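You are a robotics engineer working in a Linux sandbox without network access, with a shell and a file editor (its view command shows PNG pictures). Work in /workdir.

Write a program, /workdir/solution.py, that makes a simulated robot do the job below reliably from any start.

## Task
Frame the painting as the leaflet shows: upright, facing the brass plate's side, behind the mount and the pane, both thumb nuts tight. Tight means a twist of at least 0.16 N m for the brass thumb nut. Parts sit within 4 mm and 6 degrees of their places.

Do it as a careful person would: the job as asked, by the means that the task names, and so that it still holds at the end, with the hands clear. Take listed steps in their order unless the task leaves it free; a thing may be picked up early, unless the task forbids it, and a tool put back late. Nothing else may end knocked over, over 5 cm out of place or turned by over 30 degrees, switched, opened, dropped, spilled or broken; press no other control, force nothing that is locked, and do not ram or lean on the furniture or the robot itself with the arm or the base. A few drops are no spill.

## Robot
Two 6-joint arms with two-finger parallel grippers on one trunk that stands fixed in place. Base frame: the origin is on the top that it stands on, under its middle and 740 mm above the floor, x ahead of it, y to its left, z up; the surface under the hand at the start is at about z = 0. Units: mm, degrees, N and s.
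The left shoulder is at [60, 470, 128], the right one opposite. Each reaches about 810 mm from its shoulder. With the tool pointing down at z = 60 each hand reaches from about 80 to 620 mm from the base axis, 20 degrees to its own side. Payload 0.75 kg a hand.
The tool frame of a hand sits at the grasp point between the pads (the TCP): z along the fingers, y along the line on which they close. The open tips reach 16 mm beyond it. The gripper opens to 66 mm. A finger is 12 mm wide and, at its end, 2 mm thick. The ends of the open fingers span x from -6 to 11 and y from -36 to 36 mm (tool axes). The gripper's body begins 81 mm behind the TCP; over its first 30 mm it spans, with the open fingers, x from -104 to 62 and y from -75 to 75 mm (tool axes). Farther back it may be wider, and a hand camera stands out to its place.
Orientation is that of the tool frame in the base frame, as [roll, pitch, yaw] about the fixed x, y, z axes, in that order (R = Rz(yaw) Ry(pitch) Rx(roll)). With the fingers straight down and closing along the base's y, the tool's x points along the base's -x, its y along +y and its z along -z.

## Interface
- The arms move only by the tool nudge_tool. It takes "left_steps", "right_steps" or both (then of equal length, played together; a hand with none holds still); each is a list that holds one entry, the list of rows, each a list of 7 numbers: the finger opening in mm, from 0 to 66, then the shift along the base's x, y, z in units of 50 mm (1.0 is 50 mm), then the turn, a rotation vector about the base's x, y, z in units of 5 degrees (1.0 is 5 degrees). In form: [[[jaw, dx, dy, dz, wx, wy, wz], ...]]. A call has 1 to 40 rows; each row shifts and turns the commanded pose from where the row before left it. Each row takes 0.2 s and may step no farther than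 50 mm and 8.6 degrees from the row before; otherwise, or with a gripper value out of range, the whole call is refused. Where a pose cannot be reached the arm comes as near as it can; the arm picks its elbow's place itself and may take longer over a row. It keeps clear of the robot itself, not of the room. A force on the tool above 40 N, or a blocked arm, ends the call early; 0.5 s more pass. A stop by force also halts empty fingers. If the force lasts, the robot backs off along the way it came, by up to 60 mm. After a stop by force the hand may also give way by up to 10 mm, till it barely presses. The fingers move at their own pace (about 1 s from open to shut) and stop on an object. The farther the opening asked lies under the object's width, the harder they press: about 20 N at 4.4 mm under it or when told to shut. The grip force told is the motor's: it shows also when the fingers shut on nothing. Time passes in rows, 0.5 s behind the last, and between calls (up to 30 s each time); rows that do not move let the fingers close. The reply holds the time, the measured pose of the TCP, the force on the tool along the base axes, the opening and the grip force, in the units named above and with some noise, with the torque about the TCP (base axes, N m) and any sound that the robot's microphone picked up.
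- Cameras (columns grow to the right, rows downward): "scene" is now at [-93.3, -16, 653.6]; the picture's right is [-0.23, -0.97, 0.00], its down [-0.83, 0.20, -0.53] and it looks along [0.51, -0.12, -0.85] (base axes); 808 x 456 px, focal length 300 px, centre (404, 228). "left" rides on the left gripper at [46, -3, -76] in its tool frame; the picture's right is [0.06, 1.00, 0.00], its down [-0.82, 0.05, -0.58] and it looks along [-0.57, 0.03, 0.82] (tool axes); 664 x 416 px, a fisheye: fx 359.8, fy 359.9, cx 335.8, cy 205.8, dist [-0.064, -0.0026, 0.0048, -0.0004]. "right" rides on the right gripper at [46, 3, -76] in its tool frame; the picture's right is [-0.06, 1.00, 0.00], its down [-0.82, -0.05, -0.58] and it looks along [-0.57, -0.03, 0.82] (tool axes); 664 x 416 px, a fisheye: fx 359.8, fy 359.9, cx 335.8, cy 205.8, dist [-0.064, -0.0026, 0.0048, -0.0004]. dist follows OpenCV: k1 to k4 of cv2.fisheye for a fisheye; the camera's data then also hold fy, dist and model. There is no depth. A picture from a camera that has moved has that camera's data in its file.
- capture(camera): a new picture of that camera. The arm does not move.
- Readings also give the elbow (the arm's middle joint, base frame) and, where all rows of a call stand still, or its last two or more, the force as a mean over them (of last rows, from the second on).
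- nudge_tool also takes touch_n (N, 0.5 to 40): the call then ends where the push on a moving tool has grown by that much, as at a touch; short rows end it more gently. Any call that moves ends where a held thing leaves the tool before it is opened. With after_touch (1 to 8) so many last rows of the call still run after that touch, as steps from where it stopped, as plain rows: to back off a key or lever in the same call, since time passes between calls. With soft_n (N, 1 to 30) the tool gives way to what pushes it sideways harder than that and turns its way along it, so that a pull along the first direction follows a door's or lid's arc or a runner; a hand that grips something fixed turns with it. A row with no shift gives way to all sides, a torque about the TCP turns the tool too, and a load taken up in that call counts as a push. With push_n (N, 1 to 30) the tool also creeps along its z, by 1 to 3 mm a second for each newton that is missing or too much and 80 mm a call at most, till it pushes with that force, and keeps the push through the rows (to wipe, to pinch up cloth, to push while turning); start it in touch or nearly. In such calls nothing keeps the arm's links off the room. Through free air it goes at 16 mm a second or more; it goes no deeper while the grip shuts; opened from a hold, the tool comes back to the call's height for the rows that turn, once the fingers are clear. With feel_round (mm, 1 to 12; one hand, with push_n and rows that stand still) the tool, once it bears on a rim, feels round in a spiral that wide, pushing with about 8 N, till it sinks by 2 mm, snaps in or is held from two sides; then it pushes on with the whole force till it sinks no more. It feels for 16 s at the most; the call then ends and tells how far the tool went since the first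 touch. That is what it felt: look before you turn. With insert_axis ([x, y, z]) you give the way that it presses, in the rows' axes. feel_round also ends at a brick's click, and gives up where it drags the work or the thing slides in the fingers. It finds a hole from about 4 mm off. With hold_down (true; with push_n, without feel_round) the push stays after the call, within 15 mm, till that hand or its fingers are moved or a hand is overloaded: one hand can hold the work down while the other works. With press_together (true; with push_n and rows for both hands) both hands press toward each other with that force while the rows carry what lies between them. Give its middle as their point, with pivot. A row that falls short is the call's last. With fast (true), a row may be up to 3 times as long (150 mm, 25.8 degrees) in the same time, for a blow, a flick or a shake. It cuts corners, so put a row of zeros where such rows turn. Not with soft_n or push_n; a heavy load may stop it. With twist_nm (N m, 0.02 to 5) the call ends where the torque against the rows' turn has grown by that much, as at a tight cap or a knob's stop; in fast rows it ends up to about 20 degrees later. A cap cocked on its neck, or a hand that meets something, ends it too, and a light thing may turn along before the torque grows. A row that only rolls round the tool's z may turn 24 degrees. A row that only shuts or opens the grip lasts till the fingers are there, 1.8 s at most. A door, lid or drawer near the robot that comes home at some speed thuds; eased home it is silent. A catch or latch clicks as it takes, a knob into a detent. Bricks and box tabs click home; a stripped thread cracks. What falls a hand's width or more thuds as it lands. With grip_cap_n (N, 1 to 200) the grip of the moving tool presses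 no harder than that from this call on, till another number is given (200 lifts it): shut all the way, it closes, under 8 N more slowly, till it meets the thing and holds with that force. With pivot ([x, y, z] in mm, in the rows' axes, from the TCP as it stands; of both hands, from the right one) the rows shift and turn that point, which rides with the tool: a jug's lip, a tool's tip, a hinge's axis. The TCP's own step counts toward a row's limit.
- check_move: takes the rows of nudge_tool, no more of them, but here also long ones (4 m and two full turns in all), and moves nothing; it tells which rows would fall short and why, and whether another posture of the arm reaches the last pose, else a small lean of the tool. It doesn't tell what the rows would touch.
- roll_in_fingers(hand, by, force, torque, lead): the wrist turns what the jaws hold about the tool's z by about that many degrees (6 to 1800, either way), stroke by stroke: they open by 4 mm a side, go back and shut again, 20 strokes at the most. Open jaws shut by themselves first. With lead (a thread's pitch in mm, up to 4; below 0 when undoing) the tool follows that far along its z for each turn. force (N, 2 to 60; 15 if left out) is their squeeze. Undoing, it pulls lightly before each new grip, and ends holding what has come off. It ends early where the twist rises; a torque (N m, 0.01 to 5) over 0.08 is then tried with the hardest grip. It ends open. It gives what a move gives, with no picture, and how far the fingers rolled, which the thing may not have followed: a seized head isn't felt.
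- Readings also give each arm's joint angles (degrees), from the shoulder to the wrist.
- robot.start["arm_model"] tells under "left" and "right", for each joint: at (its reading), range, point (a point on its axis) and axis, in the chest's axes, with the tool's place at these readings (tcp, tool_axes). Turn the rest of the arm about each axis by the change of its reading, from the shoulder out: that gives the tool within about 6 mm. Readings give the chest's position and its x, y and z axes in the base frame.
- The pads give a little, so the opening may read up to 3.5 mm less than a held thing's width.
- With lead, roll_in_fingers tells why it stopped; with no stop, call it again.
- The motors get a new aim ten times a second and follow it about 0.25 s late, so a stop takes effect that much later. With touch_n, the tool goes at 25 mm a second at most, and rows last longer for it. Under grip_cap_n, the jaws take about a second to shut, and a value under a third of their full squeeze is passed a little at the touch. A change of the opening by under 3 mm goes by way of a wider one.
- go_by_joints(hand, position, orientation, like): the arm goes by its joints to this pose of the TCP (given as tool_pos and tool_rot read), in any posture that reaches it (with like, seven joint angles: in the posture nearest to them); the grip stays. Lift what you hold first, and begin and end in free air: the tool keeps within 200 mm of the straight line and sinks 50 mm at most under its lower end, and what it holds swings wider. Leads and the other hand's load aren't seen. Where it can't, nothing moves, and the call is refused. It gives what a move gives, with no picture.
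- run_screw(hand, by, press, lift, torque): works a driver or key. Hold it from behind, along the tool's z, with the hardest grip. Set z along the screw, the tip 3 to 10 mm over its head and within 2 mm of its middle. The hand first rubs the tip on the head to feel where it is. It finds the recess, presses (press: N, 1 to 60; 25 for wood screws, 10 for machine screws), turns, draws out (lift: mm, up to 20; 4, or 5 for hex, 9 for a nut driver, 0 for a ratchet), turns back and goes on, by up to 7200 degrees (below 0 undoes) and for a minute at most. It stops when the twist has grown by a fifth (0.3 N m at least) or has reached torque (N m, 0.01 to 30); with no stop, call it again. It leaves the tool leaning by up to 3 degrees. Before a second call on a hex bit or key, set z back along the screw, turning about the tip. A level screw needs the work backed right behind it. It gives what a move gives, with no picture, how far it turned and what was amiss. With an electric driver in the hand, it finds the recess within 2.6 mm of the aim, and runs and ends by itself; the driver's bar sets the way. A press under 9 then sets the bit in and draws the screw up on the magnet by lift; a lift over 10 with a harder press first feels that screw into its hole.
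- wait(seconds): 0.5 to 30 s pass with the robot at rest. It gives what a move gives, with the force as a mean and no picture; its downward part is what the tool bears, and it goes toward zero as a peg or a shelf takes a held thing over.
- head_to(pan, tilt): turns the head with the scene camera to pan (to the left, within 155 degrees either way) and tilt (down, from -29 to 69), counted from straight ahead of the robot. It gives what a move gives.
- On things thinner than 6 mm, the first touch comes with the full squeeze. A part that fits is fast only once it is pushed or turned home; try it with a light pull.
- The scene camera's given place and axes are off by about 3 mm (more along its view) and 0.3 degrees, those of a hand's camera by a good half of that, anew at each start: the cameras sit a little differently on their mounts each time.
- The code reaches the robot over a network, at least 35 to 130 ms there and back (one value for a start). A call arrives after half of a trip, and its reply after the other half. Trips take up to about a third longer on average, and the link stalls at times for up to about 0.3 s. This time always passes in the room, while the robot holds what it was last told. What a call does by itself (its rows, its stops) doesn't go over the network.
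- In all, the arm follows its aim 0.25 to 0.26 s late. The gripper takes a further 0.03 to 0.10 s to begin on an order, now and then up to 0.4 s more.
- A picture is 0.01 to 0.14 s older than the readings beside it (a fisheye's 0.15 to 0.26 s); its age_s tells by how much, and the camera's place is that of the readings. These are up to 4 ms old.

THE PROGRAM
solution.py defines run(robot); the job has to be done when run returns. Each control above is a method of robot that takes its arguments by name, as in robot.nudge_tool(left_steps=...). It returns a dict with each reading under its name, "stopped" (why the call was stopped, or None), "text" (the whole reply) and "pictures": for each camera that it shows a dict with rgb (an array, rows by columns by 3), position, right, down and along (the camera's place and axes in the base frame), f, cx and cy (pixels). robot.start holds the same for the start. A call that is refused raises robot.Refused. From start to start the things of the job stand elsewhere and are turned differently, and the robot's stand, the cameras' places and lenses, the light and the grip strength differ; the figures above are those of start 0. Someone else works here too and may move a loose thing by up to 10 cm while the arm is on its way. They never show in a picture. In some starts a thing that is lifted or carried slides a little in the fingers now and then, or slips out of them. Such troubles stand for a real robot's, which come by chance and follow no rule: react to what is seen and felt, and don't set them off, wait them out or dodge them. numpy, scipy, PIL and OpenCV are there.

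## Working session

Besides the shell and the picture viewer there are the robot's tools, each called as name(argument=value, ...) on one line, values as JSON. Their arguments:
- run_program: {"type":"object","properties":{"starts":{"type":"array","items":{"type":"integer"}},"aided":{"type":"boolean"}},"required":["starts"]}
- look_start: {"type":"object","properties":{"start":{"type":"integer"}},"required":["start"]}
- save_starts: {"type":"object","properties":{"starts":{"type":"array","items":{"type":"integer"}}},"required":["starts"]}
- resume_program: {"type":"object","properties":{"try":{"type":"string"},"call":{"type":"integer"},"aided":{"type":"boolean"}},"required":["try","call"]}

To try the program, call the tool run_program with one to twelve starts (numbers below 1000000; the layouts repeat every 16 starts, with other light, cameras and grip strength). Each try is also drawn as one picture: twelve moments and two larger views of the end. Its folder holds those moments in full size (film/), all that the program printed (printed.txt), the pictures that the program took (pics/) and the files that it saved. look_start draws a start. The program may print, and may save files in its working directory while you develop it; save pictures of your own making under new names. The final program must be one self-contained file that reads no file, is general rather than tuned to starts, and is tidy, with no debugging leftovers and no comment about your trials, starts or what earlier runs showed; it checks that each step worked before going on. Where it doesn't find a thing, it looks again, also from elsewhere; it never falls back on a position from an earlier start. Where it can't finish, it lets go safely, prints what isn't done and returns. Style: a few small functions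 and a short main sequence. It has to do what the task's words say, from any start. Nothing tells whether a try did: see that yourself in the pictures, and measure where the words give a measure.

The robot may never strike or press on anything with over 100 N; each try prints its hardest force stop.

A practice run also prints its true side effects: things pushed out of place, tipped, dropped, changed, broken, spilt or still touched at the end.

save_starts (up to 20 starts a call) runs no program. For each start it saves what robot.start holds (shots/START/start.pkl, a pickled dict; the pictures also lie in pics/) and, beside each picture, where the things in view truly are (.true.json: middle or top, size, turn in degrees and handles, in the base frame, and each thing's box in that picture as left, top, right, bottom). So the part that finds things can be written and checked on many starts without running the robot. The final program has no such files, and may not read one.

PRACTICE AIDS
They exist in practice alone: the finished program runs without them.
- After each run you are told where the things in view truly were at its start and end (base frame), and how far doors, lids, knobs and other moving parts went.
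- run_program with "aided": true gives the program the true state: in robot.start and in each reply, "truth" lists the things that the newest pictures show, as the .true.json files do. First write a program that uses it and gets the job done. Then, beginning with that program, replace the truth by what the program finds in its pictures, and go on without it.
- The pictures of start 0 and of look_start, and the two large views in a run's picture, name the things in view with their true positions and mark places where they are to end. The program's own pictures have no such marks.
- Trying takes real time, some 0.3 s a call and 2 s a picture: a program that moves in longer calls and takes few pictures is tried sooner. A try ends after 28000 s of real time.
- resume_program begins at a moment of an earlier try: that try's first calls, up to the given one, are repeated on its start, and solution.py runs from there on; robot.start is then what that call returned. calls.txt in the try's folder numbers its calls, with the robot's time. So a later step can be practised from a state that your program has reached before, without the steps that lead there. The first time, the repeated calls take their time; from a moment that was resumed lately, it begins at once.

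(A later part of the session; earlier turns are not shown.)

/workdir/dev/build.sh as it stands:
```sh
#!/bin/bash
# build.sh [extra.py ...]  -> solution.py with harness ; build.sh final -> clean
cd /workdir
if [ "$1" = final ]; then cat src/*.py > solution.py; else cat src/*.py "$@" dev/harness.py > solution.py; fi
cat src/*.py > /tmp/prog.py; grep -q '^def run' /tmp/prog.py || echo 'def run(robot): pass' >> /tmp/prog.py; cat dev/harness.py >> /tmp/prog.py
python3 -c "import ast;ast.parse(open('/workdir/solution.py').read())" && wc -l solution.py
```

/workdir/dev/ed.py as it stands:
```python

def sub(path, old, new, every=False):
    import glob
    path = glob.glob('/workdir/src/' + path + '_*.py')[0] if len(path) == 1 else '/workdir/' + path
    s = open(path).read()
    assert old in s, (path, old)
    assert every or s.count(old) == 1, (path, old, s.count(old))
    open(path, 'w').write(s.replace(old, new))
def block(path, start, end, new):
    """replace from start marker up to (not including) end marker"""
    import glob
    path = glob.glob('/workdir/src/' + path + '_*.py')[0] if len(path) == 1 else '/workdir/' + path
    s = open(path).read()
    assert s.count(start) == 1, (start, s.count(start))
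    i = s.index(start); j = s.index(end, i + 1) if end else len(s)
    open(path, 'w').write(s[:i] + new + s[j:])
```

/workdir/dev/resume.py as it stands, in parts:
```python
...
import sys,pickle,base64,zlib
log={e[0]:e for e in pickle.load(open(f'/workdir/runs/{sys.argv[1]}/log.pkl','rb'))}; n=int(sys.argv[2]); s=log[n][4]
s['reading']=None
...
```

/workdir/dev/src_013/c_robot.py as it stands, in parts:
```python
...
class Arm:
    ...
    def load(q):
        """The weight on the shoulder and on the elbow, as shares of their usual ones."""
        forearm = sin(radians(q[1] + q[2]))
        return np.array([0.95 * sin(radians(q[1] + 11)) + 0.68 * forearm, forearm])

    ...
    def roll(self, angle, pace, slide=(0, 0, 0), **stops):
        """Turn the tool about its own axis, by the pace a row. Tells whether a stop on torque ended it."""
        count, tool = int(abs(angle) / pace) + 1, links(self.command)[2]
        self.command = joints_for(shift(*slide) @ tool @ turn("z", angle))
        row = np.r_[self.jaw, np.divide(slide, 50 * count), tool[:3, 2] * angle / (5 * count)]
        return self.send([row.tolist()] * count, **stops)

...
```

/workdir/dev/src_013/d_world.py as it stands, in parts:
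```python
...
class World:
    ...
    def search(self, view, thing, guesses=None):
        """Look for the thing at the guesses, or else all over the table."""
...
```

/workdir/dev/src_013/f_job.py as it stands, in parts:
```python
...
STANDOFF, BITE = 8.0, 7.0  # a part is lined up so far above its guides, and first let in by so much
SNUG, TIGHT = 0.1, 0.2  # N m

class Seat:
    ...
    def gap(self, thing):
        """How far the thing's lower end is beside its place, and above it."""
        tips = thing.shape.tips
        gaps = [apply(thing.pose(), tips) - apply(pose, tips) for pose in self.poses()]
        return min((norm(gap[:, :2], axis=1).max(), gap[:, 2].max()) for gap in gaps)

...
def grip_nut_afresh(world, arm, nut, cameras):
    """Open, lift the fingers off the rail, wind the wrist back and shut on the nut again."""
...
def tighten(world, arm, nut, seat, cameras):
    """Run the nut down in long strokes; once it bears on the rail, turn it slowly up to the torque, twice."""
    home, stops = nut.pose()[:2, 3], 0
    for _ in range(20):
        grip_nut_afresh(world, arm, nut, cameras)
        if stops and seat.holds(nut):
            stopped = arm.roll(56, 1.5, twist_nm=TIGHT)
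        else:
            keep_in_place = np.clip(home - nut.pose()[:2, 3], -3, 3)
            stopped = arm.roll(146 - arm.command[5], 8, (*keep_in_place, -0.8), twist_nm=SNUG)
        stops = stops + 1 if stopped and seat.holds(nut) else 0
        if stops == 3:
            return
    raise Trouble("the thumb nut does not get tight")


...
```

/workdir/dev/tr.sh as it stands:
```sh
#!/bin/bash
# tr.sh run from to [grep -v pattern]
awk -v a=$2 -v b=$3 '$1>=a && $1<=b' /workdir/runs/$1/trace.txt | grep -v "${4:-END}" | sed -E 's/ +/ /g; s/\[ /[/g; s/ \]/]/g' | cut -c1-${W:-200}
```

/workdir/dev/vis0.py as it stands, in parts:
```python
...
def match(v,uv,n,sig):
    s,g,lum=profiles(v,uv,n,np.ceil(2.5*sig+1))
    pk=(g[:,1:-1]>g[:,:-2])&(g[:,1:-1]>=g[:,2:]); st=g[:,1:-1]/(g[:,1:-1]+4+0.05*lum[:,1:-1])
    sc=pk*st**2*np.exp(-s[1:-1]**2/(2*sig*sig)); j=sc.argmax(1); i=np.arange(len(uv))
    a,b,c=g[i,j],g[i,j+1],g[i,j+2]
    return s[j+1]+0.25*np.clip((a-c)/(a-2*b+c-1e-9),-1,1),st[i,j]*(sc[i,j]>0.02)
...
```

View /workdir/runs/013_start45/film.png

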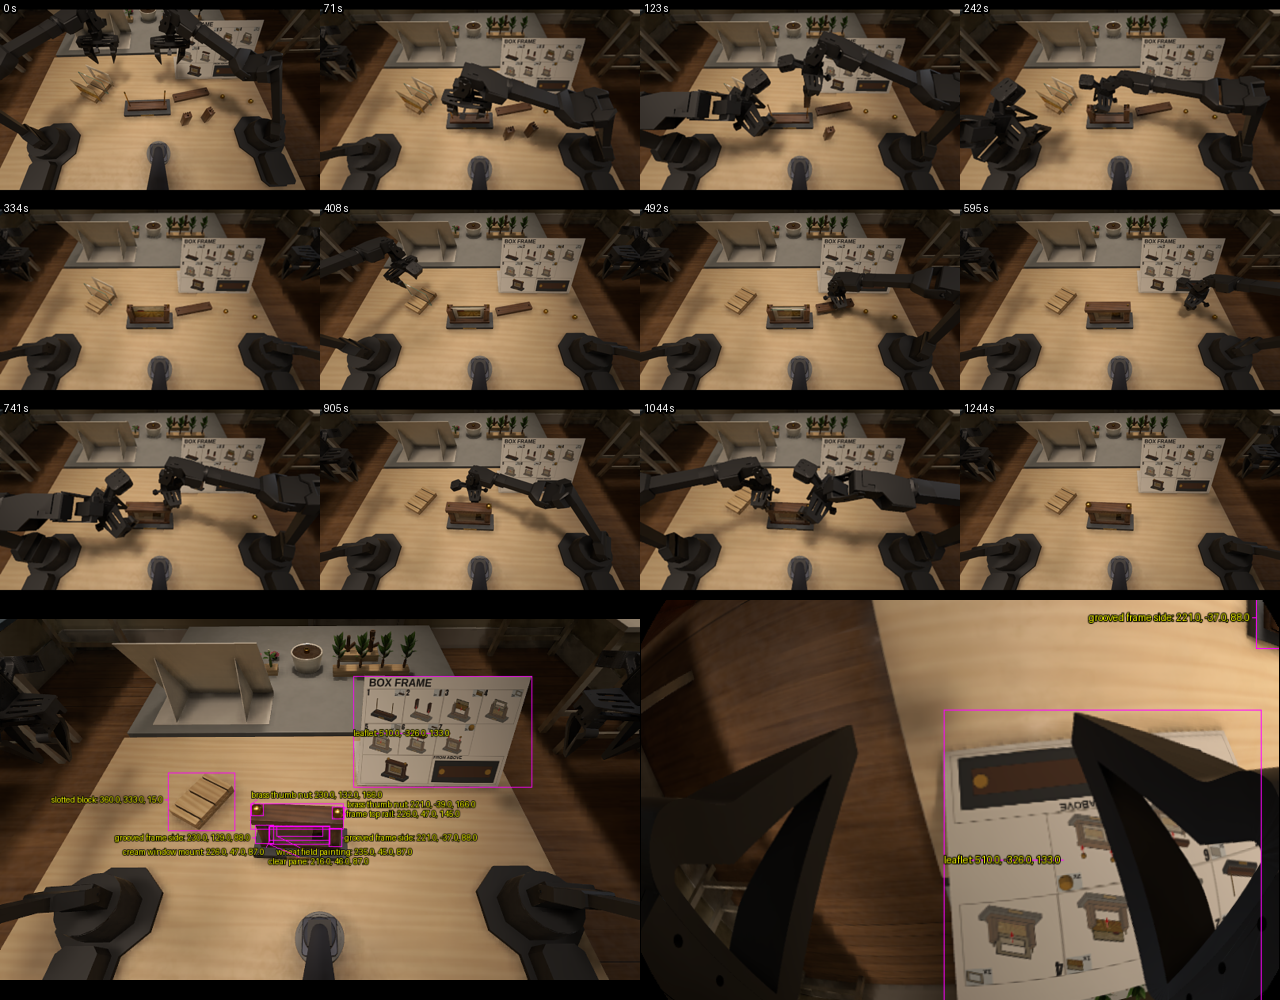

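```bash
cd /workdir/dev && cat > scan.py <<'E'
# scan.py 'glob' : slides in hand, sounds, enter retries, troubles
import sys,glob,re,pickle,numpy as np
for d in sorted(glob.glob('/workdir/runs/'+sys.argv[1])):
    last={}; out=[]; ups=[]; n=0
    for l in open(d+'/trace.txt'):
        m=re.match(r'(\d+) +\> pick \w+ (.*?)\[',l)
        if m: last={}; g=np.array(re.search(r'grip\[(.*?)\]',l)[1].replace('|','').split(),float)
        m=re.match(r'(\d+) += (\w+) (.*?)\[.*inhand \[(.*?)\]',l)
        if m:
            v=np.array(m[4].replace('|','').split(),float)
            if m[2]=='False': out.append(f'{m[1]}:{m[3]} unseen')
            if m[3] in last:
                dv=(v-last[m[3]]+180)%360-180
                if abs(dv[:3]).max()>2.5 or abs(dv[3:]).max()>2.5: out.append(f'{m[1]}:{m[3]}{dv.round().astype(int).tolist()}'.replace(' ',''))
            last[m[3]]=v
        if '> line_up' in l: n+=1
        if '< insert' in l: ups.append(n); n=0
        if 'TROUBLE' in l: out.append(l.strip()[:90])
    for e in pickle.load(open(d+'/log.pkl','rb')):
        for k in e[3]:
            if 'sound' in k or 'heard' in k: out.append(f'{e[0]}:{k}={e[3][k]}')
    print(d.split('/')[-1],''.join(map(str,ups)),*out)
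E
python3 scan.py '01[23]_*' | cut -c1-520
```

```text
012_start16 11111111 123:painting3[0,0,5,0,0,0] 228:toprail6[-1,0,5,0,0,0] 409:thumbnut10[2,0,0,0,0,-150]
012_start17 111111 152 TROUBLE the mount is not where it was 157 TROUBLE the mount is not where it was 164 TROUBLE the mount is not where it was 169 TROUBLE the mount is not where it was 174 TROUBLE the mount is not where it was 179 TROUBLE the mount is not where it was 318:thumbnut10[-1,0,-2,0,0,-150] 559 TROUBLE the thumb nut does not get tight 575:thumbnut10[-5,0,4,10,-17,119] 576 TROUBLE the right arm was stopped: stopped in row 5 (right hand): the held thing left  619:thumbnut9[1,0,-1,0,0,180] 670 TROUBLE the 
012_start18 112311 426 TROUBLE the right arm was stopped: stopped in row 36 (right hand): the held thing left 435 TROUBLE the thumb nut is not where it was 474 TROUBLE the plinth is not where it was 478:thumbnut10[-1,0,3,0,0,0] 479 TROUBLE the right arm was stopped: stopped in row 6 (right hand): the held thing left 
012_start20 111115 86:side7[0,0,3,0,0,0] 103:side7[20,1,-6,0,10,-180] 145:painting3[0,0,4,0,0,0] 173 TROUBLE the mount is not where it was 178 TROUBLE the mount is not where it was 183 TROUBLE the mount is not where it was 190 TROUBLE the mount is not where it was 197 TROUBLE the mount is not where it was 241 TROUBLE the pane is not where it was 246 TROUBLE the pane is not where it was 383 TROUBLE the right arm was stopped: stopped in row 9 (right hand): the held thing left  425:thumbnut10[-1,0,-4,0,0,-150] 438:thu
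012_start24 11112112 431:thumbnut9[4,0,1,10,17,-2]
012_start26 311231 280:pane5[3,0,0,1,0,0] 353:thumbnut9[1,0,0,0,0,150] 564 TROUBLE the thumb nut does not get tight 583:thumbnut9[-4,0,0,11,-17,-62] 584 TROUBLE the right arm was stopped: stopped in row 5 (right hand): the held thing left  626:thumbnut10[1,0,0,0,0,-150] 742 TROUBLE the thumb nut is not seen on its rod 749 TROUBLE the thumb nut is not where it was 754 TROUBLE the thumb nut is not where it was 759 TROUBLE the thumb nut is not where it was 759 TROUBLE the right thumb nut does not go in 739:heard=thud
012_start27 11221111 188:mount4[3,0,-1,2,0,0] 227:pane5[-2,0,7,-1,0,0] 241:pane5[1,0,3,-1,0,0] 396 TROUBLE the thumb nut is not where it was 435:thumbnut9[0,0,2,0,0,180]
012_start29 22225111 149:painting3[-7,0,-1,-3,0,0] 152:painting3[-2,0,0,-3,0,0] 198:mount4[-3,0,0,-2,0,0] 307:pane5 unseen 514:thumbnut9[-1,0,1,0,0,-60]
013_start17 11111111 277:thumbnut9[0,0,-4,0,0,-150] 520:thumbnut10[0,0,0,0,0,-150]
013_start18 11111111 217:pane5[-2,0,4,-2,0,0] 464:thumbnut9[2,0,-3,0,0,-180]
013_start26 11112212 340:thumbnut10[-2,0,2,0,0,-150] 521:thumbnut9[1,0,3,0,0,-150]
013_start32 11211111 72 TROUBLE the side is not where it was 129:painting3[0,0,7,0,0,0] 142:painting3[3,0,-1,1,0,0] 226:pane5[1,0,7,0,0,0] 462:thumbnut10[-1,0,-2,0,0,-180]
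013_start38 11112111 80:side8[0,0,4,0,0,0] 155:mount4[0,0,5,-1,0,0] 206:pane5[-3,0,0,-2,0,0] 466:thumbnut9[2,0,-3,0,0,-150]
013_start45 31111311 147:painting3[-5,0,-2,0,0,0] 240:pane5 unseen 502:thumbnut9[0,0,-2,0,0,-120]
```

```bash
cd /workdir/dev; python3 - <<'E'
from ed import *
sub('f','SNUG, TIGHT = 0.1, 0.2 ','SNUG, TIGHT = 0.1, 0.18 ')
sub('f','''        if stops == 3:
            return
''','''        if stops == 3:
            arm.roll(8, 1.5)  # a stop takes the wrist back a little
            return
''')
E
cat > x_notight.py <<'E'

def tighten(world, arm, nut, seat, cameras):
    grip_nut_afresh(world, arm, nut, cameras); arm.roll(100, 8); seat.holds = lambda thing: seat.gap(thing)[0] < 4
E
./build.sh dev/x_notight.py
```

```text
1753 solution.py
```

run_program(starts=[13,15,19,21,23,25,28,30,31,33,34,36], aided=true)

```text
start 13: the program ran to its end; ended at 830 s after 358 calls; force stops 0; side effects: none; picture: runs/014_start13/film.png
truly, at the start (base frame, mm): grooved frame side middle [143.0, -132.0, 52.0], turned -167.0 degrees; grooved frame side middle [159.0, -237.0, 52.0], turned 113.0 degrees; wheat field painting middle [312.0, 360.0, 65.0], turned -119.0 degrees; cream window mount middle [408.0, 306.0, 65.0], turned -119.0 degrees; clear pane middle [360.0, 333.0, 65.0], turned -119.0 degrees; frame top rail middle [301.0, -187.0, 11.0], turned -78.0 degrees; brass thumb nut middle [285.0, -359.0, 11.0], turned -91.0 degrees; brass thumb nut middle [250.0, -503.0, 11.0], turned 119.0 degrees; slotted block middle [360.0, 333.0, 15.0], turned -119.0 degrees; slate plinth middle [230.0, 50.0, 83.0], turned -90.0 degrees; leaflet middle [510.0, -326.0, 133.0], turned -91.0 degrees
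truly, at the end (base frame, mm): grooved frame side middle [230.0, -32.0, 88.0], turned -91.0 degrees; grooved frame side middle [79.0, -268.0, 17.0], turned 113.0 degrees; wheat field painting middle [312.0, 360.0, 65.0], turned -119.0 degrees; cream window mount middle [408.0, 306.0, 65.0], turned -119.0 degrees; clear pane middle [360.0, 333.0, 65.0], turned -119.0 degrees; frame top rail middle [301.0, -187.0, 11.0], turned -78.0 degrees; brass thumb nut middle [285.0, -359.0, 11.0], turned -91.0 degrees; brass thumb nut middle [250.0, -503.0, 11.0], turned 119.0 degrees; slotted block middle [360.0, 333.0, 15.0], turned -119.0 degrees; leaflet middle [510.0, -326.0, 133.0], turned -91.0 degrees
right side: the right arm was stopped in row 9 (right hand): the held thing left the tool; the commanded pose is now the measured one
left side: the part is not to be found
left side: the part is not to be found
left side: the part is not to be found
left side: the part is not to be found
left side: the part is not to be found
left side: the part is not to be found
left side: the part is not to be found
left side: the part is not to be found
Not done: left side, painting, mount, pane, top rail, right thumb nut, left thumb nut.
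calls 358 cpu 150 troubles 9

start 15: the program ran to its end; ended at 700 s after 354 calls; force stops 0; side effects: none; picture: runs/014_start15/film.png
truly, at the start (base frame, mm): grooved frame side middle [233.0, -210.0, 52.0], turned 99.0 degrees; grooved frame side middle [155.0, -297.0, 52.0], turned 8.0 degrees; wheat field painting middle [98.0, 265.0, 65.0], turned -83.0 degrees; cream window mount middle [207.0, 278.0, 65.0], turned -83.0 degrees; clear pane middle [153.0, 271.0, 65.0], turned -83.0 degrees; frame top rail middle [339.0, -258.0, 11.0], turned -103.0 degrees; brass thumb nut middle [192.0, -373.0, 11.0], turned -59.0 degrees; brass thumb nut middle [293.0, -501.0, 11.0], turned -4.0 degrees; slate plinth middle [280.0, 0.0, 83.0], turned -90.0 degrees; slotted block middle [153.0, 271.0, 15.0], turned -83.0 degrees; leaflet middle [547.0, -361.0, 133.0], turned -93.0 degrees
truly, at the end (base frame, mm): grooved frame side middle [280.0, 83.0, 88.0], turned 91.0 degrees; grooved frame side middle [280.0, -82.0, 88.0], turned -92.0 degrees; wheat field painting middle [290.0, 0.0, 87.0], turned -90.0 degrees; cream window mount middle [280.0, 0.0, 87.0], turned -90.0 degrees; clear pane middle [271.0, 1.0, 87.0], turned -90.0 degrees; frame top rail middle [280.0, 1.0, 146.0], turned -90.0 degrees; brass thumb nut middle [280.0, 86.0, 172.0], turned 178.0 degrees; brass thumb nut middle [280.0, -86.0, 172.0], turned -37.0 degrees; slotted block middle [153.0, 271.0, 15.0], turned -83.0 degrees; leaflet middle [547.0, -361.0, 133.0], turned -93.0 degrees
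The painting is framed.
calls 354 cpu 94 troubles 0

start 19: the program ran to its end; ended at 1168 s after 528 calls; force stops 0; side effects: none; picture: runs/014_start19/film.png
truly, at the start (base frame, mm): grooved frame side middle [203.0, -187.0, 52.0], turned 155.0 degrees; grooved frame side middle [126.0, -151.0, 52.0], turned 17.0 degrees; wheat field painting middle [167.0, 294.0, 65.0], turned -121.0 degrees; cream window mount middle [261.0, 237.0, 65.0], turned -121.0 degrees; clear pane middle [214.0, 265.0, 65.0], turned -121.0 degrees; frame top rail middle [346.0, -315.0, 11.0], turned 105.0 degrees; brass thumb nut middle [201.0, -321.0, 11.0], turned -80.0 degrees; brass thumb nut middle [191.0, -397.0, 11.0], turned 104.0 degrees; slate plinth middle [280.0, 0.0, 83.0], turned -90.0 degrees; slotted block middle [214.0, 265.0, 15.0], turned -121.0 degrees; leaflet middle [525.0, -235.0, 133.0], turned -89.0 degrees
truly, at the end (base frame, mm): grooved frame side middle [281.0, -82.0, 88.0], turned -90.0 degrees; grooved frame side middle [280.0, 83.0, 88.0], turned 91.0 degrees; wheat field painting middle [290.0, -1.0, 87.0], turned -90.0 degrees; cream window mount middle [280.0, 1.0, 87.0], turned -90.0 degrees; clear pane middle [271.0, 0.0, 87.0], turned -90.0 degrees; frame top rail middle [281.0, 1.0, 146.0], turned 90.0 degrees; brass thumb nut middle [281.0, -86.0, 172.0], turned 142.0 degrees; brass thumb nut middle [-45.0, 79.0, 11.0], turned -105.0 degrees; slotted block middle [214.0, 266.0, 15.0], turned -121.0 degrees; leaflet middle [525.0, -235.0, 133.0], turned -89.0 degrees
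top rail: the top rail is not where it was
left thumb nut: the right arm was stopped in row 30 (right hand): the held thing left the tool; the commanded pose is now the measured one
left thumb nut: the thumb nut is not where it was
left thumb nut: the thumb nut is not where it was
left thumb nut: the thumb nut is not where it was
left thumb nut: the thumb nut is not where it was
left thumb nut: the thumb nut is not where it was
left thumb nut: the thumb nut is not where it was
left thumb nut: the thumb nut is not where it was
Not done: left thumb nut.
calls 528 cpu 133 troubles 9

start 21: the program ran to its end; ended at 817 s after 427 calls; force stops 0; side effects: none; picture: runs/014_start21/film.png
truly, at the start (base frame, mm): grooved frame side middle [196.0, -71.0, 52.0], turned -19.0 degrees; grooved frame side middle [118.0, -69.0, 52.0], turned 17.0 degrees; wheat field painting middle [209.0, 314.0, 65.0], turned -83.0 degrees; cream window mount middle [318.0, 326.0, 65.0], turned -83.0 degrees; clear pane middle [264.0, 320.0, 65.0], turned -83.0 degrees; frame top rail middle [394.0, -237.0, 11.0], turned 90.0 degrees; brass thumb nut middle [335.0, -177.0, 11.0], turned 82.0 degrees; brass thumb nut middle [331.0, -315.0, 11.0], turned 78.0 degrees; slate plinth middle [330.0, 100.0, 83.0], turned -90.0 degrees; slotted block middle [264.0, 320.0, 15.0], turned -83.0 degrees; leaflet middle [584.0, -268.0, 133.0], turned -78.0 degrees
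truly, at the end (base frame, mm): grooved frame side middle [330.0, 17.0, 88.0], turned -92.0 degrees; grooved frame side middle [331.0, 182.0, 88.0], turned 91.0 degrees; wheat field painting middle [340.0, 99.0, 87.0], turned -90.0 degrees; cream window mount middle [330.0, 100.0, 87.0], turned -90.0 degrees; clear pane middle [321.0, 99.0, 87.0], turned -90.0 degrees; frame top rail middle [331.0, 99.0, 146.0], turned 90.0 degrees; brass thumb nut middle [330.0, 14.0, 172.0], turned -11.0 degrees; brass thumb nut middle [331.0, 186.0, 172.0], turned 89.0 degrees; slotted block middle [264.0, 320.0, 15.0], turned -83.0 degrees; leaflet middle [584.0, -268.0, 133.0], turned -78.0 degrees
The painting is framed.
calls 427 cpu 111 troubles 0

start 23: the program ran to its end; ended at 768 s after 401 calls; force stops 0; side effects: none; picture: runs/014_start23/film.png
truly, at the start (base frame, mm): grooved frame side middle [163.0, 14.0, 52.0], turned 157.0 degrees; grooved frame side middle [223.0, -68.0, 52.0], turned 23.0 degrees; wheat field painting middle [321.0, 421.0, 65.0], turned -101.0 degrees; cream window mount middle [428.0, 400.0, 65.0], turned -101.0 degrees; clear pane middle [375.0, 410.0, 65.0], turned -101.0 degrees; frame top rail middle [345.0, -182.0, 11.0], turned 91.0 degrees; brass thumb nut middle [242.0, -122.0, 11.0], turned 2.0 degrees; brass thumb nut middle [350.0, -417.0, 11.0], turned 135.0 degrees; slotted block middle [375.0, 410.0, 15.0], turned -101.0 degrees; leaflet middle [522.0, -128.0, 133.0], turned -87.0 degrees
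truly, at the end (base frame, mm): grooved frame side middle [330.0, 17.0, 88.0], turned -92.0 degrees; grooved frame side middle [330.0, 182.0, 88.0], turned 91.0 degrees; wheat field painting middle [340.0, 100.0, 87.0], turned -90.0 degrees; cream window mount middle [330.0, 99.0, 87.0], turned -90.0 degrees; clear pane middle [320.0, 100.0, 87.0], turned -90.0 degrees; frame top rail middle [330.0, 99.0, 146.0], turned 90.0 degrees; brass thumb nut middle [330.0, 13.0, 172.0], turned -160.0 degrees; brass thumb nut middle [330.0, 185.0, 172.0], turned -129.0 degrees; slotted block middle [375.0, 410.0, 15.0], turned -101.0 degrees
The painting is framed.
calls 401 cpu 105 troubles 0

start 25: the program ran to its end; ended at 702 s after 356 calls; force stops 0; side effects: none; picture: runs/014_start25/film.png
truly, at the start (base frame, mm): grooved frame side middle [236.0, -163.0, 52.0], turned 16.0 degrees; grooved frame side middle [195.0, -264.0, 52.0], turned -116.0 degrees; wheat field painting middle [115.0, 247.0, 65.0], turned -67.0 degrees; cream window mount middle [216.0, 290.0, 65.0], turned -67.0 degrees; clear pane middle [165.0, 268.0, 65.0], turned -67.0 degrees; frame top rail middle [103.0, -135.0, 11.0], turned -90.0 degrees; brass thumb nut middle [170.0, -368.0, 11.0], turned -32.0 degrees; brass thumb nut middle [298.0, -417.0, 11.0], turned 143.0 degrees; slate plinth middle [280.0, 0.0, 83.0], turned -90.0 degrees; leaflet middle [451.0, -372.0, 133.0], turned -87.0 degrees; slotted block middle [165.0, 268.0, 15.0], turned -67.0 degrees
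truly, at the end (base frame, mm): grooved frame side middle [280.0, 83.0, 88.0], turned 91.0 degrees; grooved frame side middle [280.0, -82.0, 88.0], turned -92.0 degrees; wheat field painting middle [290.0, 0.0, 87.0], turned -90.0 degrees; cream window mount middle [280.0, 0.0, 87.0], turned -90.0 degrees; clear pane middle [271.0, 1.0, 87.0], turned -90.0 degrees; frame top rail middle [280.0, 0.0, 146.0], turned -90.0 degrees; brass thumb nut middle [280.0, 86.0, 172.0], turned 84.0 degrees; brass thumb nut middle [280.0, -86.0, 172.0], turned -43.0 degrees; leaflet middle [451.0, -372.0, 133.0], turned -87.0 degrees; slotted block middle [165.0, 268.0, 15.0], turned -67.0 degrees
The painting is framed.
calls 356 cpu 93 troubles 0

start 28: the program ran to its end; ended at 729 s after 373 calls; force stops 0; side effects: none; picture: runs/014_start28/film.png
truly, at the start (base frame, mm): grooved frame side middle [109.0, -153.0, 52.0], turned -22.0 degrees; grooved frame side middle [247.0, -226.0, 52.0], turned -16.0 degrees; wheat field painting middle [166.0, 230.0, 65.0], turned -53.0 degrees; cream window mount middle [254.0, 296.0, 65.0], turned -53.0 degrees; clear pane middle [210.0, 263.0, 65.0], turned -53.0 degrees; frame top rail middle [356.0, -351.0, 11.0], turned 57.0 degrees; brass thumb nut middle [157.0, -235.0, 11.0], turned -72.0 degrees; brass thumb nut middle [235.0, -374.0, 11.0], turned -9.0 degrees; slotted block middle [210.0, 263.0, 15.0], turned -53.0 degrees; slate plinth middle [280.0, 0.0, 83.0], turned -90.0 degrees; leaflet middle [559.0, -348.0, 133.0], turned -91.0 degrees
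truly, at the end (base frame, mm): grooved frame side middle [280.0, 83.0, 88.0], turned 91.0 degrees; grooved frame side middle [280.0, -82.0, 88.0], turned -92.0 degrees; wheat field painting middle [290.0, 0.0, 87.0], turned -90.0 degrees; cream window mount middle [280.0, 1.0, 87.0], turned -90.0 degrees; clear pane middle [271.0, 1.0, 87.0], turned -90.0 degrees; frame top rail middle [280.0, -1.0, 146.0], turned 90.0 degrees; brass thumb nut middle [280.0, -86.0, 172.0], turned 167.0 degrees; brass thumb nut middle [280.0, 86.0, 172.0], turned 56.0 degrees; slotted block middle [210.0, 263.0, 15.0], turned -53.0 degrees; leaflet middle [559.0, -348.0, 133.0], turned -91.0 degrees
The painting is framed.
calls 373 cpu 98 troubles 0

start 30: the program ran to its end; ended at 1566 s after 929 calls; force stops 0; side effects: none; picture: runs/014_start30/film.png
truly, at the start (base frame, mm): grooved frame side middle [173.0, -84.0, 52.0], turned -5.0 degrees; grooved frame side middle [180.0, -235.0, 52.0], turned 56.0 degrees; wheat field painting middle [164.0, 305.0, 65.0], turned -98.0 degrees; cream window mount middle [273.0, 289.0, 65.0], turned -98.0 degrees; clear pane middle [219.0, 297.0, 65.0], turned -98.0 degrees; frame top rail middle [299.0, -253.0, 11.0], turned 71.0 degrees; brass thumb nut middle [147.0, -367.0, 11.0], turned -129.0 degrees; brass thumb nut middle [357.0, -404.0, 11.0], turned -93.0 degrees; slate plinth middle [280.0, 0.0, 83.0], turned -90.0 degrees; slotted block middle [219.0, 297.0, 15.0], turned -98.0 degrees; leaflet middle [498.0, -391.0, 133.0], turned -91.0 degrees
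truly, at the end (base frame, mm): grooved frame side middle [280.0, 84.0, 88.0], turned 89.0 degrees; grooved frame side middle [281.0, -82.0, 88.0], turned -90.0 degrees; wheat field painting middle [289.0, 1.0, 87.0], turned -90.0 degrees; cream window mount middle [281.0, 2.0, 87.0], turned -90.0 degrees; clear pane middle [271.0, 2.0, 87.0], turned -90.0 degrees; frame top rail middle [280.0, 1.0, 146.0], turned 90.0 degrees; brass thumb nut middle [147.0, -367.0, 11.0], turned -129.0 degrees; brass thumb nut middle [135.0, -59.0, 11.0], turned -61.0 degrees; leaflet middle [498.0, -391.0, 133.0], turned -91.0 degrees; slotted block middle [219.0, 297.0, 15.0], turned -98.0 degrees
left side: the side is not where it was
left side: the side is not where it was
left side: the side is not where it was
left side: the side is not where it was
right thumb nut: the fingers do not hold the thumb nut
right thumb nut: the thumb nut does not enter
right thumb nut: the thumb nut does not enter
right thumb nut: the thumb nut does not enter
right thumb nut: the thumb nut does not enter
right thumb nut: the thumb nut does not enter
right thumb nut: the thumb nut does not enter
right thumb nut: the thumb nut does not enter
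Not done: right thumb nut, left thumb nut.
calls 929 cpu 249 troubles 12

start 31: the program ran to its end; ended at 779 s after 433 calls; force stops 0; side effects: none; picture: runs/014_start31/film.png
truly, at the start (base frame, mm): grooved frame side middle [233.0, -209.0, 52.0], turned 99.0 degrees; grooved frame side middle [155.0, -297.0, 52.0], turned 8.0 degrees; wheat field painting middle [98.0, 265.0, 65.0], turned -83.0 degrees; cream window mount middle [207.0, 278.0, 65.0], turned -83.0 degrees; clear pane middle [153.0, 272.0, 65.0], turned -83.0 degrees; frame top rail middle [339.0, -258.0, 11.0], turned -103.0 degrees; brass thumb nut middle [192.0, -373.0, 11.0], turned -59.0 degrees; brass thumb nut middle [294.0, -500.0, 11.0], turned -4.0 degrees; slate plinth middle [280.0, 0.0, 83.0], turned -90.0 degrees; slotted block middle [153.0, 272.0, 15.0], turned -83.0 degrees; leaflet middle [547.0, -360.0, 133.0], turned -93.0 degrees
truly, at the end (base frame, mm): grooved frame side middle [280.0, 83.0, 88.0], turned 90.0 degrees; grooved frame side middle [280.0, -82.0, 88.0], turned -89.0 degrees; wheat field painting middle [289.0, 0.0, 87.0], turned -90.0 degrees; cream window mount middle [280.0, 1.0, 87.0], turned -90.0 degrees; clear pane middle [270.0, 1.0, 87.0], turned -90.0 degrees; frame top rail middle [280.0, -1.0, 146.0], turned -90.0 degrees; brass thumb nut middle [280.0, 86.0, 172.0], turned -116.0 degrees; brass thumb nut middle [280.0, -86.0, 172.0], turned -39.0 degrees; slotted block middle [153.0, 272.0, 15.0], turned -83.0 degrees; leaflet middle [547.0, -360.0, 133.0], turned -93.0 degrees
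The painting is framed.
calls 433 cpu 105 troubles 0

start 33: the program ran to its end; ended at 836 s after 415 calls; force stops 0; side effects: none; picture: runs/014_start33/film.png
truly, at the start (base frame, mm): grooved frame side middle [160.0, -69.0, 52.0], turned 175.0 degrees; grooved frame side middle [278.0, -171.0, 52.0], turned 43.0 degrees; wheat field painting middle [266.0, 307.0, 65.0], turned -67.0 degrees; cream window mount middle [367.0, 351.0, 65.0], turned -67.0 degrees; clear pane middle [316.0, 329.0, 65.0], turned -67.0 degrees; frame top rail middle [179.0, 80.0, 11.0], turned -105.0 degrees; brass thumb nut middle [275.0, -288.0, 11.0], turned -116.0 degrees; brass thumb nut middle [360.0, -423.0, 11.0], turned -131.0 degrees; slate plinth middle [330.0, 100.0, 83.0], turned -90.0 degrees; slotted block middle [316.0, 329.0, 15.0], turned -67.0 degrees; leaflet middle [546.0, -280.0, 133.0], turned -106.0 degrees
truly, at the end (base frame, mm): grooved frame side middle [330.0, 183.0, 88.0], turned 92.0 degrees; grooved frame side middle [330.0, 17.0, 88.0], turned -91.0 degrees; wheat field painting middle [339.0, 101.0, 87.0], turned -90.0 degrees; cream window mount middle [330.0, 101.0, 87.0], turned -90.0 degrees; clear pane middle [321.0, 99.0, 87.0], turned -90.0 degrees; frame top rail middle [330.0, 100.0, 146.0], turned -90.0 degrees; brass thumb nut middle [330.0, 186.0, 172.0], turned 29.0 degrees; brass thumb nut middle [330.0, 14.0, 172.0], turned -130.0 degrees; slotted block middle [316.0, 329.0, 15.0], turned -67.0 degrees; leaflet middle [546.0, -280.0, 133.0], turned -106.0 degrees
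right side: the right arm was stopped in row 9 (right hand): the held thing left the tool; the commanded pose is now the measured one
The painting is framed.
calls 415 cpu 111 troubles 1

start 34: the program ran to its end; ended at 746 s after 396 calls; force stops 0; side effects: none; picture: runs/014_start34/film.png
truly, at the start (base frame, mm): grooved frame side middle [284.0, -225.0, 52.0], turned 1.0 degrees; grooved frame side middle [300.0, -342.0, 52.0], turned 12.0 degrees; wheat field painting middle [230.0, 229.0, 65.0], turned -53.0 degrees; cream window mount middle [318.0, 295.0, 65.0], turned -53.0 degrees; clear pane middle [274.0, 262.0, 65.0], turned -53.0 degrees; frame top rail middle [390.0, -292.0, 11.0], turned -76.0 degrees; brass thumb nut middle [182.0, -265.0, 11.0], turned -16.0 degrees; brass thumb nut middle [234.0, -396.0, 11.0], turned -86.0 degrees; slate plinth middle [330.0, -50.0, 83.0], turned -90.0 degrees; slotted block middle [274.0, 262.0, 15.0], turned -53.0 degrees; leaflet middle [603.0, -388.0, 133.0], turned -95.0 degrees
truly, at the end (base frame, mm): grooved frame side middle [332.0, 32.0, 88.0], turned 91.0 degrees; grooved frame side middle [331.0, -133.0, 88.0], turned -92.0 degrees; wheat field painting middle [341.0, -51.0, 87.0], turned -90.0 degrees; cream window mount middle [331.0, -50.0, 87.0], turned -90.0 degrees; clear pane middle [322.0, -49.0, 87.0], turned -90.0 degrees; frame top rail middle [331.0, -50.0, 146.0], turned -90.0 degrees; brass thumb nut middle [331.0, -136.0, 172.0], turned -123.0 degrees; brass thumb nut middle [332.0, 36.0, 172.0], turned 20.0 degrees; slotted block middle [274.0, 262.0, 15.0], turned -53.0 degrees; leaflet middle [603.0, -388.0, 133.0], turned -95.0 degrees
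The painting is framed.
calls 396 cpu 97 troubles 0

start 36: the program ran to its end; ended at 846 s after 435 calls; force stops 0; side effects: none; picture: runs/014_start36/film.png
truly, at the start (base frame, mm): grooved frame side middle [334.0, -135.0, 52.0], turned 27.0 degrees; grooved frame side middle [294.0, -72.0, 52.0], turned 1.0 degrees; wheat field painting middle [412.0, 351.0, 65.0], turned -97.0 degrees; cream window mount middle [521.0, 337.0, 65.0], turned -97.0 degrees; clear pane middle [466.0, 344.0, 65.0], turned -97.0 degrees; frame top rail middle [388.0, -320.0, 11.0], turned -57.0 degrees; brass thumb nut middle [387.0, -130.0, 11.0], turned -38.0 degrees; brass thumb nut middle [212.0, -339.0, 11.0], turned 173.0 degrees; slate plinth middle [330.0, 100.0, 83.0], turned -90.0 degrees; slotted block middle [466.0, 344.0, 15.0], turned -97.0 degrees; leaflet middle [589.0, -239.0, 133.0], turned -89.0 degrees
truly, at the end (base frame, mm): grooved frame side middle [330.0, 183.0, 88.0], turned 90.0 degrees; grooved frame side middle [330.0, 18.0, 88.0], turned -90.0 degrees; wheat field painting middle [340.0, 100.0, 87.0], turned -90.0 degrees; cream window mount middle [331.0, 101.0, 87.0], turned -90.0 degrees; clear pane middle [320.0, 100.0, 87.0], turned -90.0 degrees; frame top rail middle [330.0, 101.0, 146.0], turned 90.0 degrees; brass thumb nut middle [330.0, 14.0, 172.0], turned 141.0 degrees; brass thumb nut middle [330.0, 186.0, 172.0], turned 2.0 degrees; slotted block middle [466.0, 344.0, 15.0], turned -97.0 degrees
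The painting is framed.
calls 435 cpu 116 troubles 0
```

```bash
cd /workdir; cd dev; python3 scan.py '014_*' | sed -E 's/ [0-9]+:thumbnut[0-9]+\[[-0-9,]*,-?(60|90|120|150|180)\]//g; s/TROUBLE the/T/g' | cut -c1-330; cd ..; n=$(grep -m1 "TROUBLE the right arm" runs/014_start19/trace.txt | cut -d' ' -f1); W=180 dev/tr.sh 014_start19 $((n-8)) $((n+22)) 'capture\|fits\|END\|plinth0\|leaflet\|block\|confirm\|head_to\|> choose\|free_h\|> fill\|< forget'
```

```text
014_start13 1 43 T right arm was stopped in row 9 (right hand): the held thing left the tool;  120 T part is not to be found 154 T part is not to be found 188 T part is not to be found 222 T part is not to be found 256 T part is not to be found 290 T part is not to be found 324 T part is not to be found 358 T part is not to be f
014_start15 11111112 118:painting3[-3,0,0,-1,0,0]
014_start19 1111121 44:side7[1,0,5,0,0,0] 162:mount4[-2,-1,-3,2,0,0] 219 T top rail is not where it was 321 T right arm was stopped in row 30 (right hand): the held thing left the tool 352 T thumb nut is not where it was 381 T thumb nut is not where it was 410 T thumb nut is not where it was 439 T thumb nut is not where it was 4
014_start21 11121113 160:mount4[1,-1,5,-1,0,0] 166:mount4[-5,-1,0,3,0,0] 245:toprail6[-2,0,5,0,1,-1]
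014_start23 11111211 42:side8[2,0,10,0,1,0] 315:thumbnut10[0,0,3,0,0,0] 379:thumbnut9[0,0,3,0,0,0]
014_start25 11111111 207:pane5 unseen 230:toprail6[1,0,5,0,0,0] 325:thumbnut9[2,0,3,20,0,0]
014_start28 11113111 158:mount4[-1,1,-3,0,0,0] 203:pane5[4,0,-1,3,0,0]
014_start30 111111 67 T side is not where it was 72 T side is not where it was 77 T side is not where it was 82 T side is not where it was 180:mount4[0,1,7,0,1,0] 219:pane5[0,0,4,0,0,0] 257:toprail6[1,0,3,0,0,0] 289 T fingers do not hold the thumb nut 373 T thumb nut does not enter 402:thumbnut9[-2,0,-2,1,0,121] 461 T thumb nut 
014_start31 11413111 122:painting3[-2,0,6,0,0,0] 130:painting3[6,0,-2,4,0,0] 143:painting3[3,0,-1,2,0,0] 243:pane5[0,0,7,0,0,0]
014_start33 11211111 39 T right arm was stopped in row 9 (right hand): the held thing left the tool;  158:painting3[6,0,0,4,0,0] 234:pane5[0,0,4,0,0,0] 248:pane5 unseen
014_start34 11112112 86:side8[4,0,3,0,3,0] 256:toprail6[-1,0,10,0,0,0]
014_start36 11113111 47:side8[1,0,4,0,2,0] 101:side7[20,1,-4,0,10,-180] 232:pane5[0,0,5,0,0,0] 238:pane5[-9,0,-1,6,0,0]
313 = True thumb nut9[190.4 -398.7 -0.2 | -0.0 -0.0 -48.6] mid [190.4 -398.7 10.3] TRUE [191.0, -397.0, 11.0] 104 0 Q r.80 r.82
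314 move r 8 t 611.50 [193.4 -395.7 21.8 | -179.8 -19.5 -139.1] lag [-0.02 -0.67 -0.07 0.13 0.31 0.58] w 47.70 Tz 0.07 
315 move r 3 t 612.70 [193.5 -395.9 20.5 | -179.8 -19.7 -138.8] lag [0.27 -0.37 -0.08 0.03 0.35 0.42] w 47.70 Tz 0.06 
316 move r 3 t 613.90 [193.3 -396.1 19.9 | -179.9 -19.7 -138.8] lag [0.16 -0.3 -0. -0.08 0.22 0.28] w 47.70 Tz 0.05 
317 move r 3 t 615.60 [193.3 -396.0 19.4 | -179.9 -19.7 -138.8] lag [0.16 -0.09 0.01 -0.08 0.07 0.24] w 22.60 Tz -0.05 
318 move r 8 t 617.80 [193.8 -395.3 53.4 | -179.7 -19.8 -138.8] lag [0.32 1.43 0.72 -0.2 -0.37 0.44] w 22.60 Tz 0.00 
320 = True thumb nut9[190.8 -398.1 33.7 | -0.0 -0.2 -48.8] mid [190.8 -398.1 44.2] TRUE [192.0, -397.0, 44.0] 104 0 inhand [-2.8 0.0 19.9 | -160.3 -0.1 -90.0] Q r.59 h.00 r.64 h.00
320 < pick None thumb nut9[190.8 -398.1 33.7 | -0.0 -0.2 -48.8]
320 > put_down thumb nut9[190.8 -398.1 33.7 | -0.0 -0.2 -48.8] [130.0 60.0 0.0 | 0.0 0.0 -150.0]
321 move r 36 t 625.20 [133.2 56.5 183.0 | -179.7 -19.4 120.0] lag [-0.23 -5.04 -16.39 -3.03 21.59 6.46] w 0.00 Tz -0.00 stopped in row 30 (right hand): the held thing left the too
321 TROUBLE the right arm was stopped in row 30 (right hand): the held thing left the tool; the commanded pose is now the measured one
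321 > forget thumb nut9[131.2 59.9 163.3 | 0.4 -0.2 -149.9]
322 move r 3 t 626.90 [132.7 56.8 187.4 | -179.6 -19.5 120.0] lag [0.01 1.45 -0.39 0.1 0.85 0.16] w 11.80 Tz -0.07 
323 move r 8 t 629.10 [139.5 46.3 227.3 | -179.3 -19.2 119.9] lag [0.19 3.14 -0.23 0.06 0.69 0.27] w 11.80 Tz -0.00 
324 go_by_joints {'hand': 'right', 'position': [141.52371980416484, 35.350236096302865, 261.4219579398798], 'orientation': [179.9984966139601, -25.106199647329426, 123.680189334317
325 move r 34 t 637.30 [260.5 -487.3 303.0 | -179.9 0.0 174.9] lag [0.32 1.09 -0.08 -0.05 -0.2 0.37] w 11.80 Tz 0.01 
327 > search thumb nut9
327 < search None thumb nut9
329 > search thumb nut9
329 < search None thumb nut9
331 > search thumb nut9
331 < search None thumb nut9
333 > search thumb nut9
333 < search None thumb nut9
334 move r 18 t 648.30 [211.3 -289.5 261.5 | -165.4 -0.1 111.0] lag [-0.02 -0.19 0.79 -0.16 -0.19 0.04] w 65.90 Tz -0.02 
335 > search thumb nut9
335 < search None thumb nut9
336 move r 19 t 652.90 [360.1 -428.4 289.9 | 179.9 -14.8 -171.8] lag [0.05 0.06 0.76 0.26 -0.13 0.28] w 65.90 Tz 0.01 
337 > search thumb nut9
337 < search None thumb nut9
338 move r 18 t 657.30 [174.6 -258.0 288.6 | 180.0 -14.9 -117.3] lag [-0.32 1.32 0.16 0.02 0.03 -0.11] w 65.90 Tz -0.02 
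339 > search thumb nut9
339 < search None thumb nut9
340 move r 14 t 661.00 [309.0 -289.7 271.0 | -179.9 0.3 -143.8] lag [0.24 -0.13 0.63 -0.17 0.31 0.11] w 65.90 Tz -0.02 
341 > search thumb nut9
341 < search None thumb nut9
342 move r 16 t 664.90 [160.1 -140.3 269.2 | -180.0 0.3 -106.6] lag [-0.05 -0.04 0.96 0.05 -0.26 0.06] w 65.90 Tz 0.02 
343 > search thumb nut9
343 < search None thumb nut9
```

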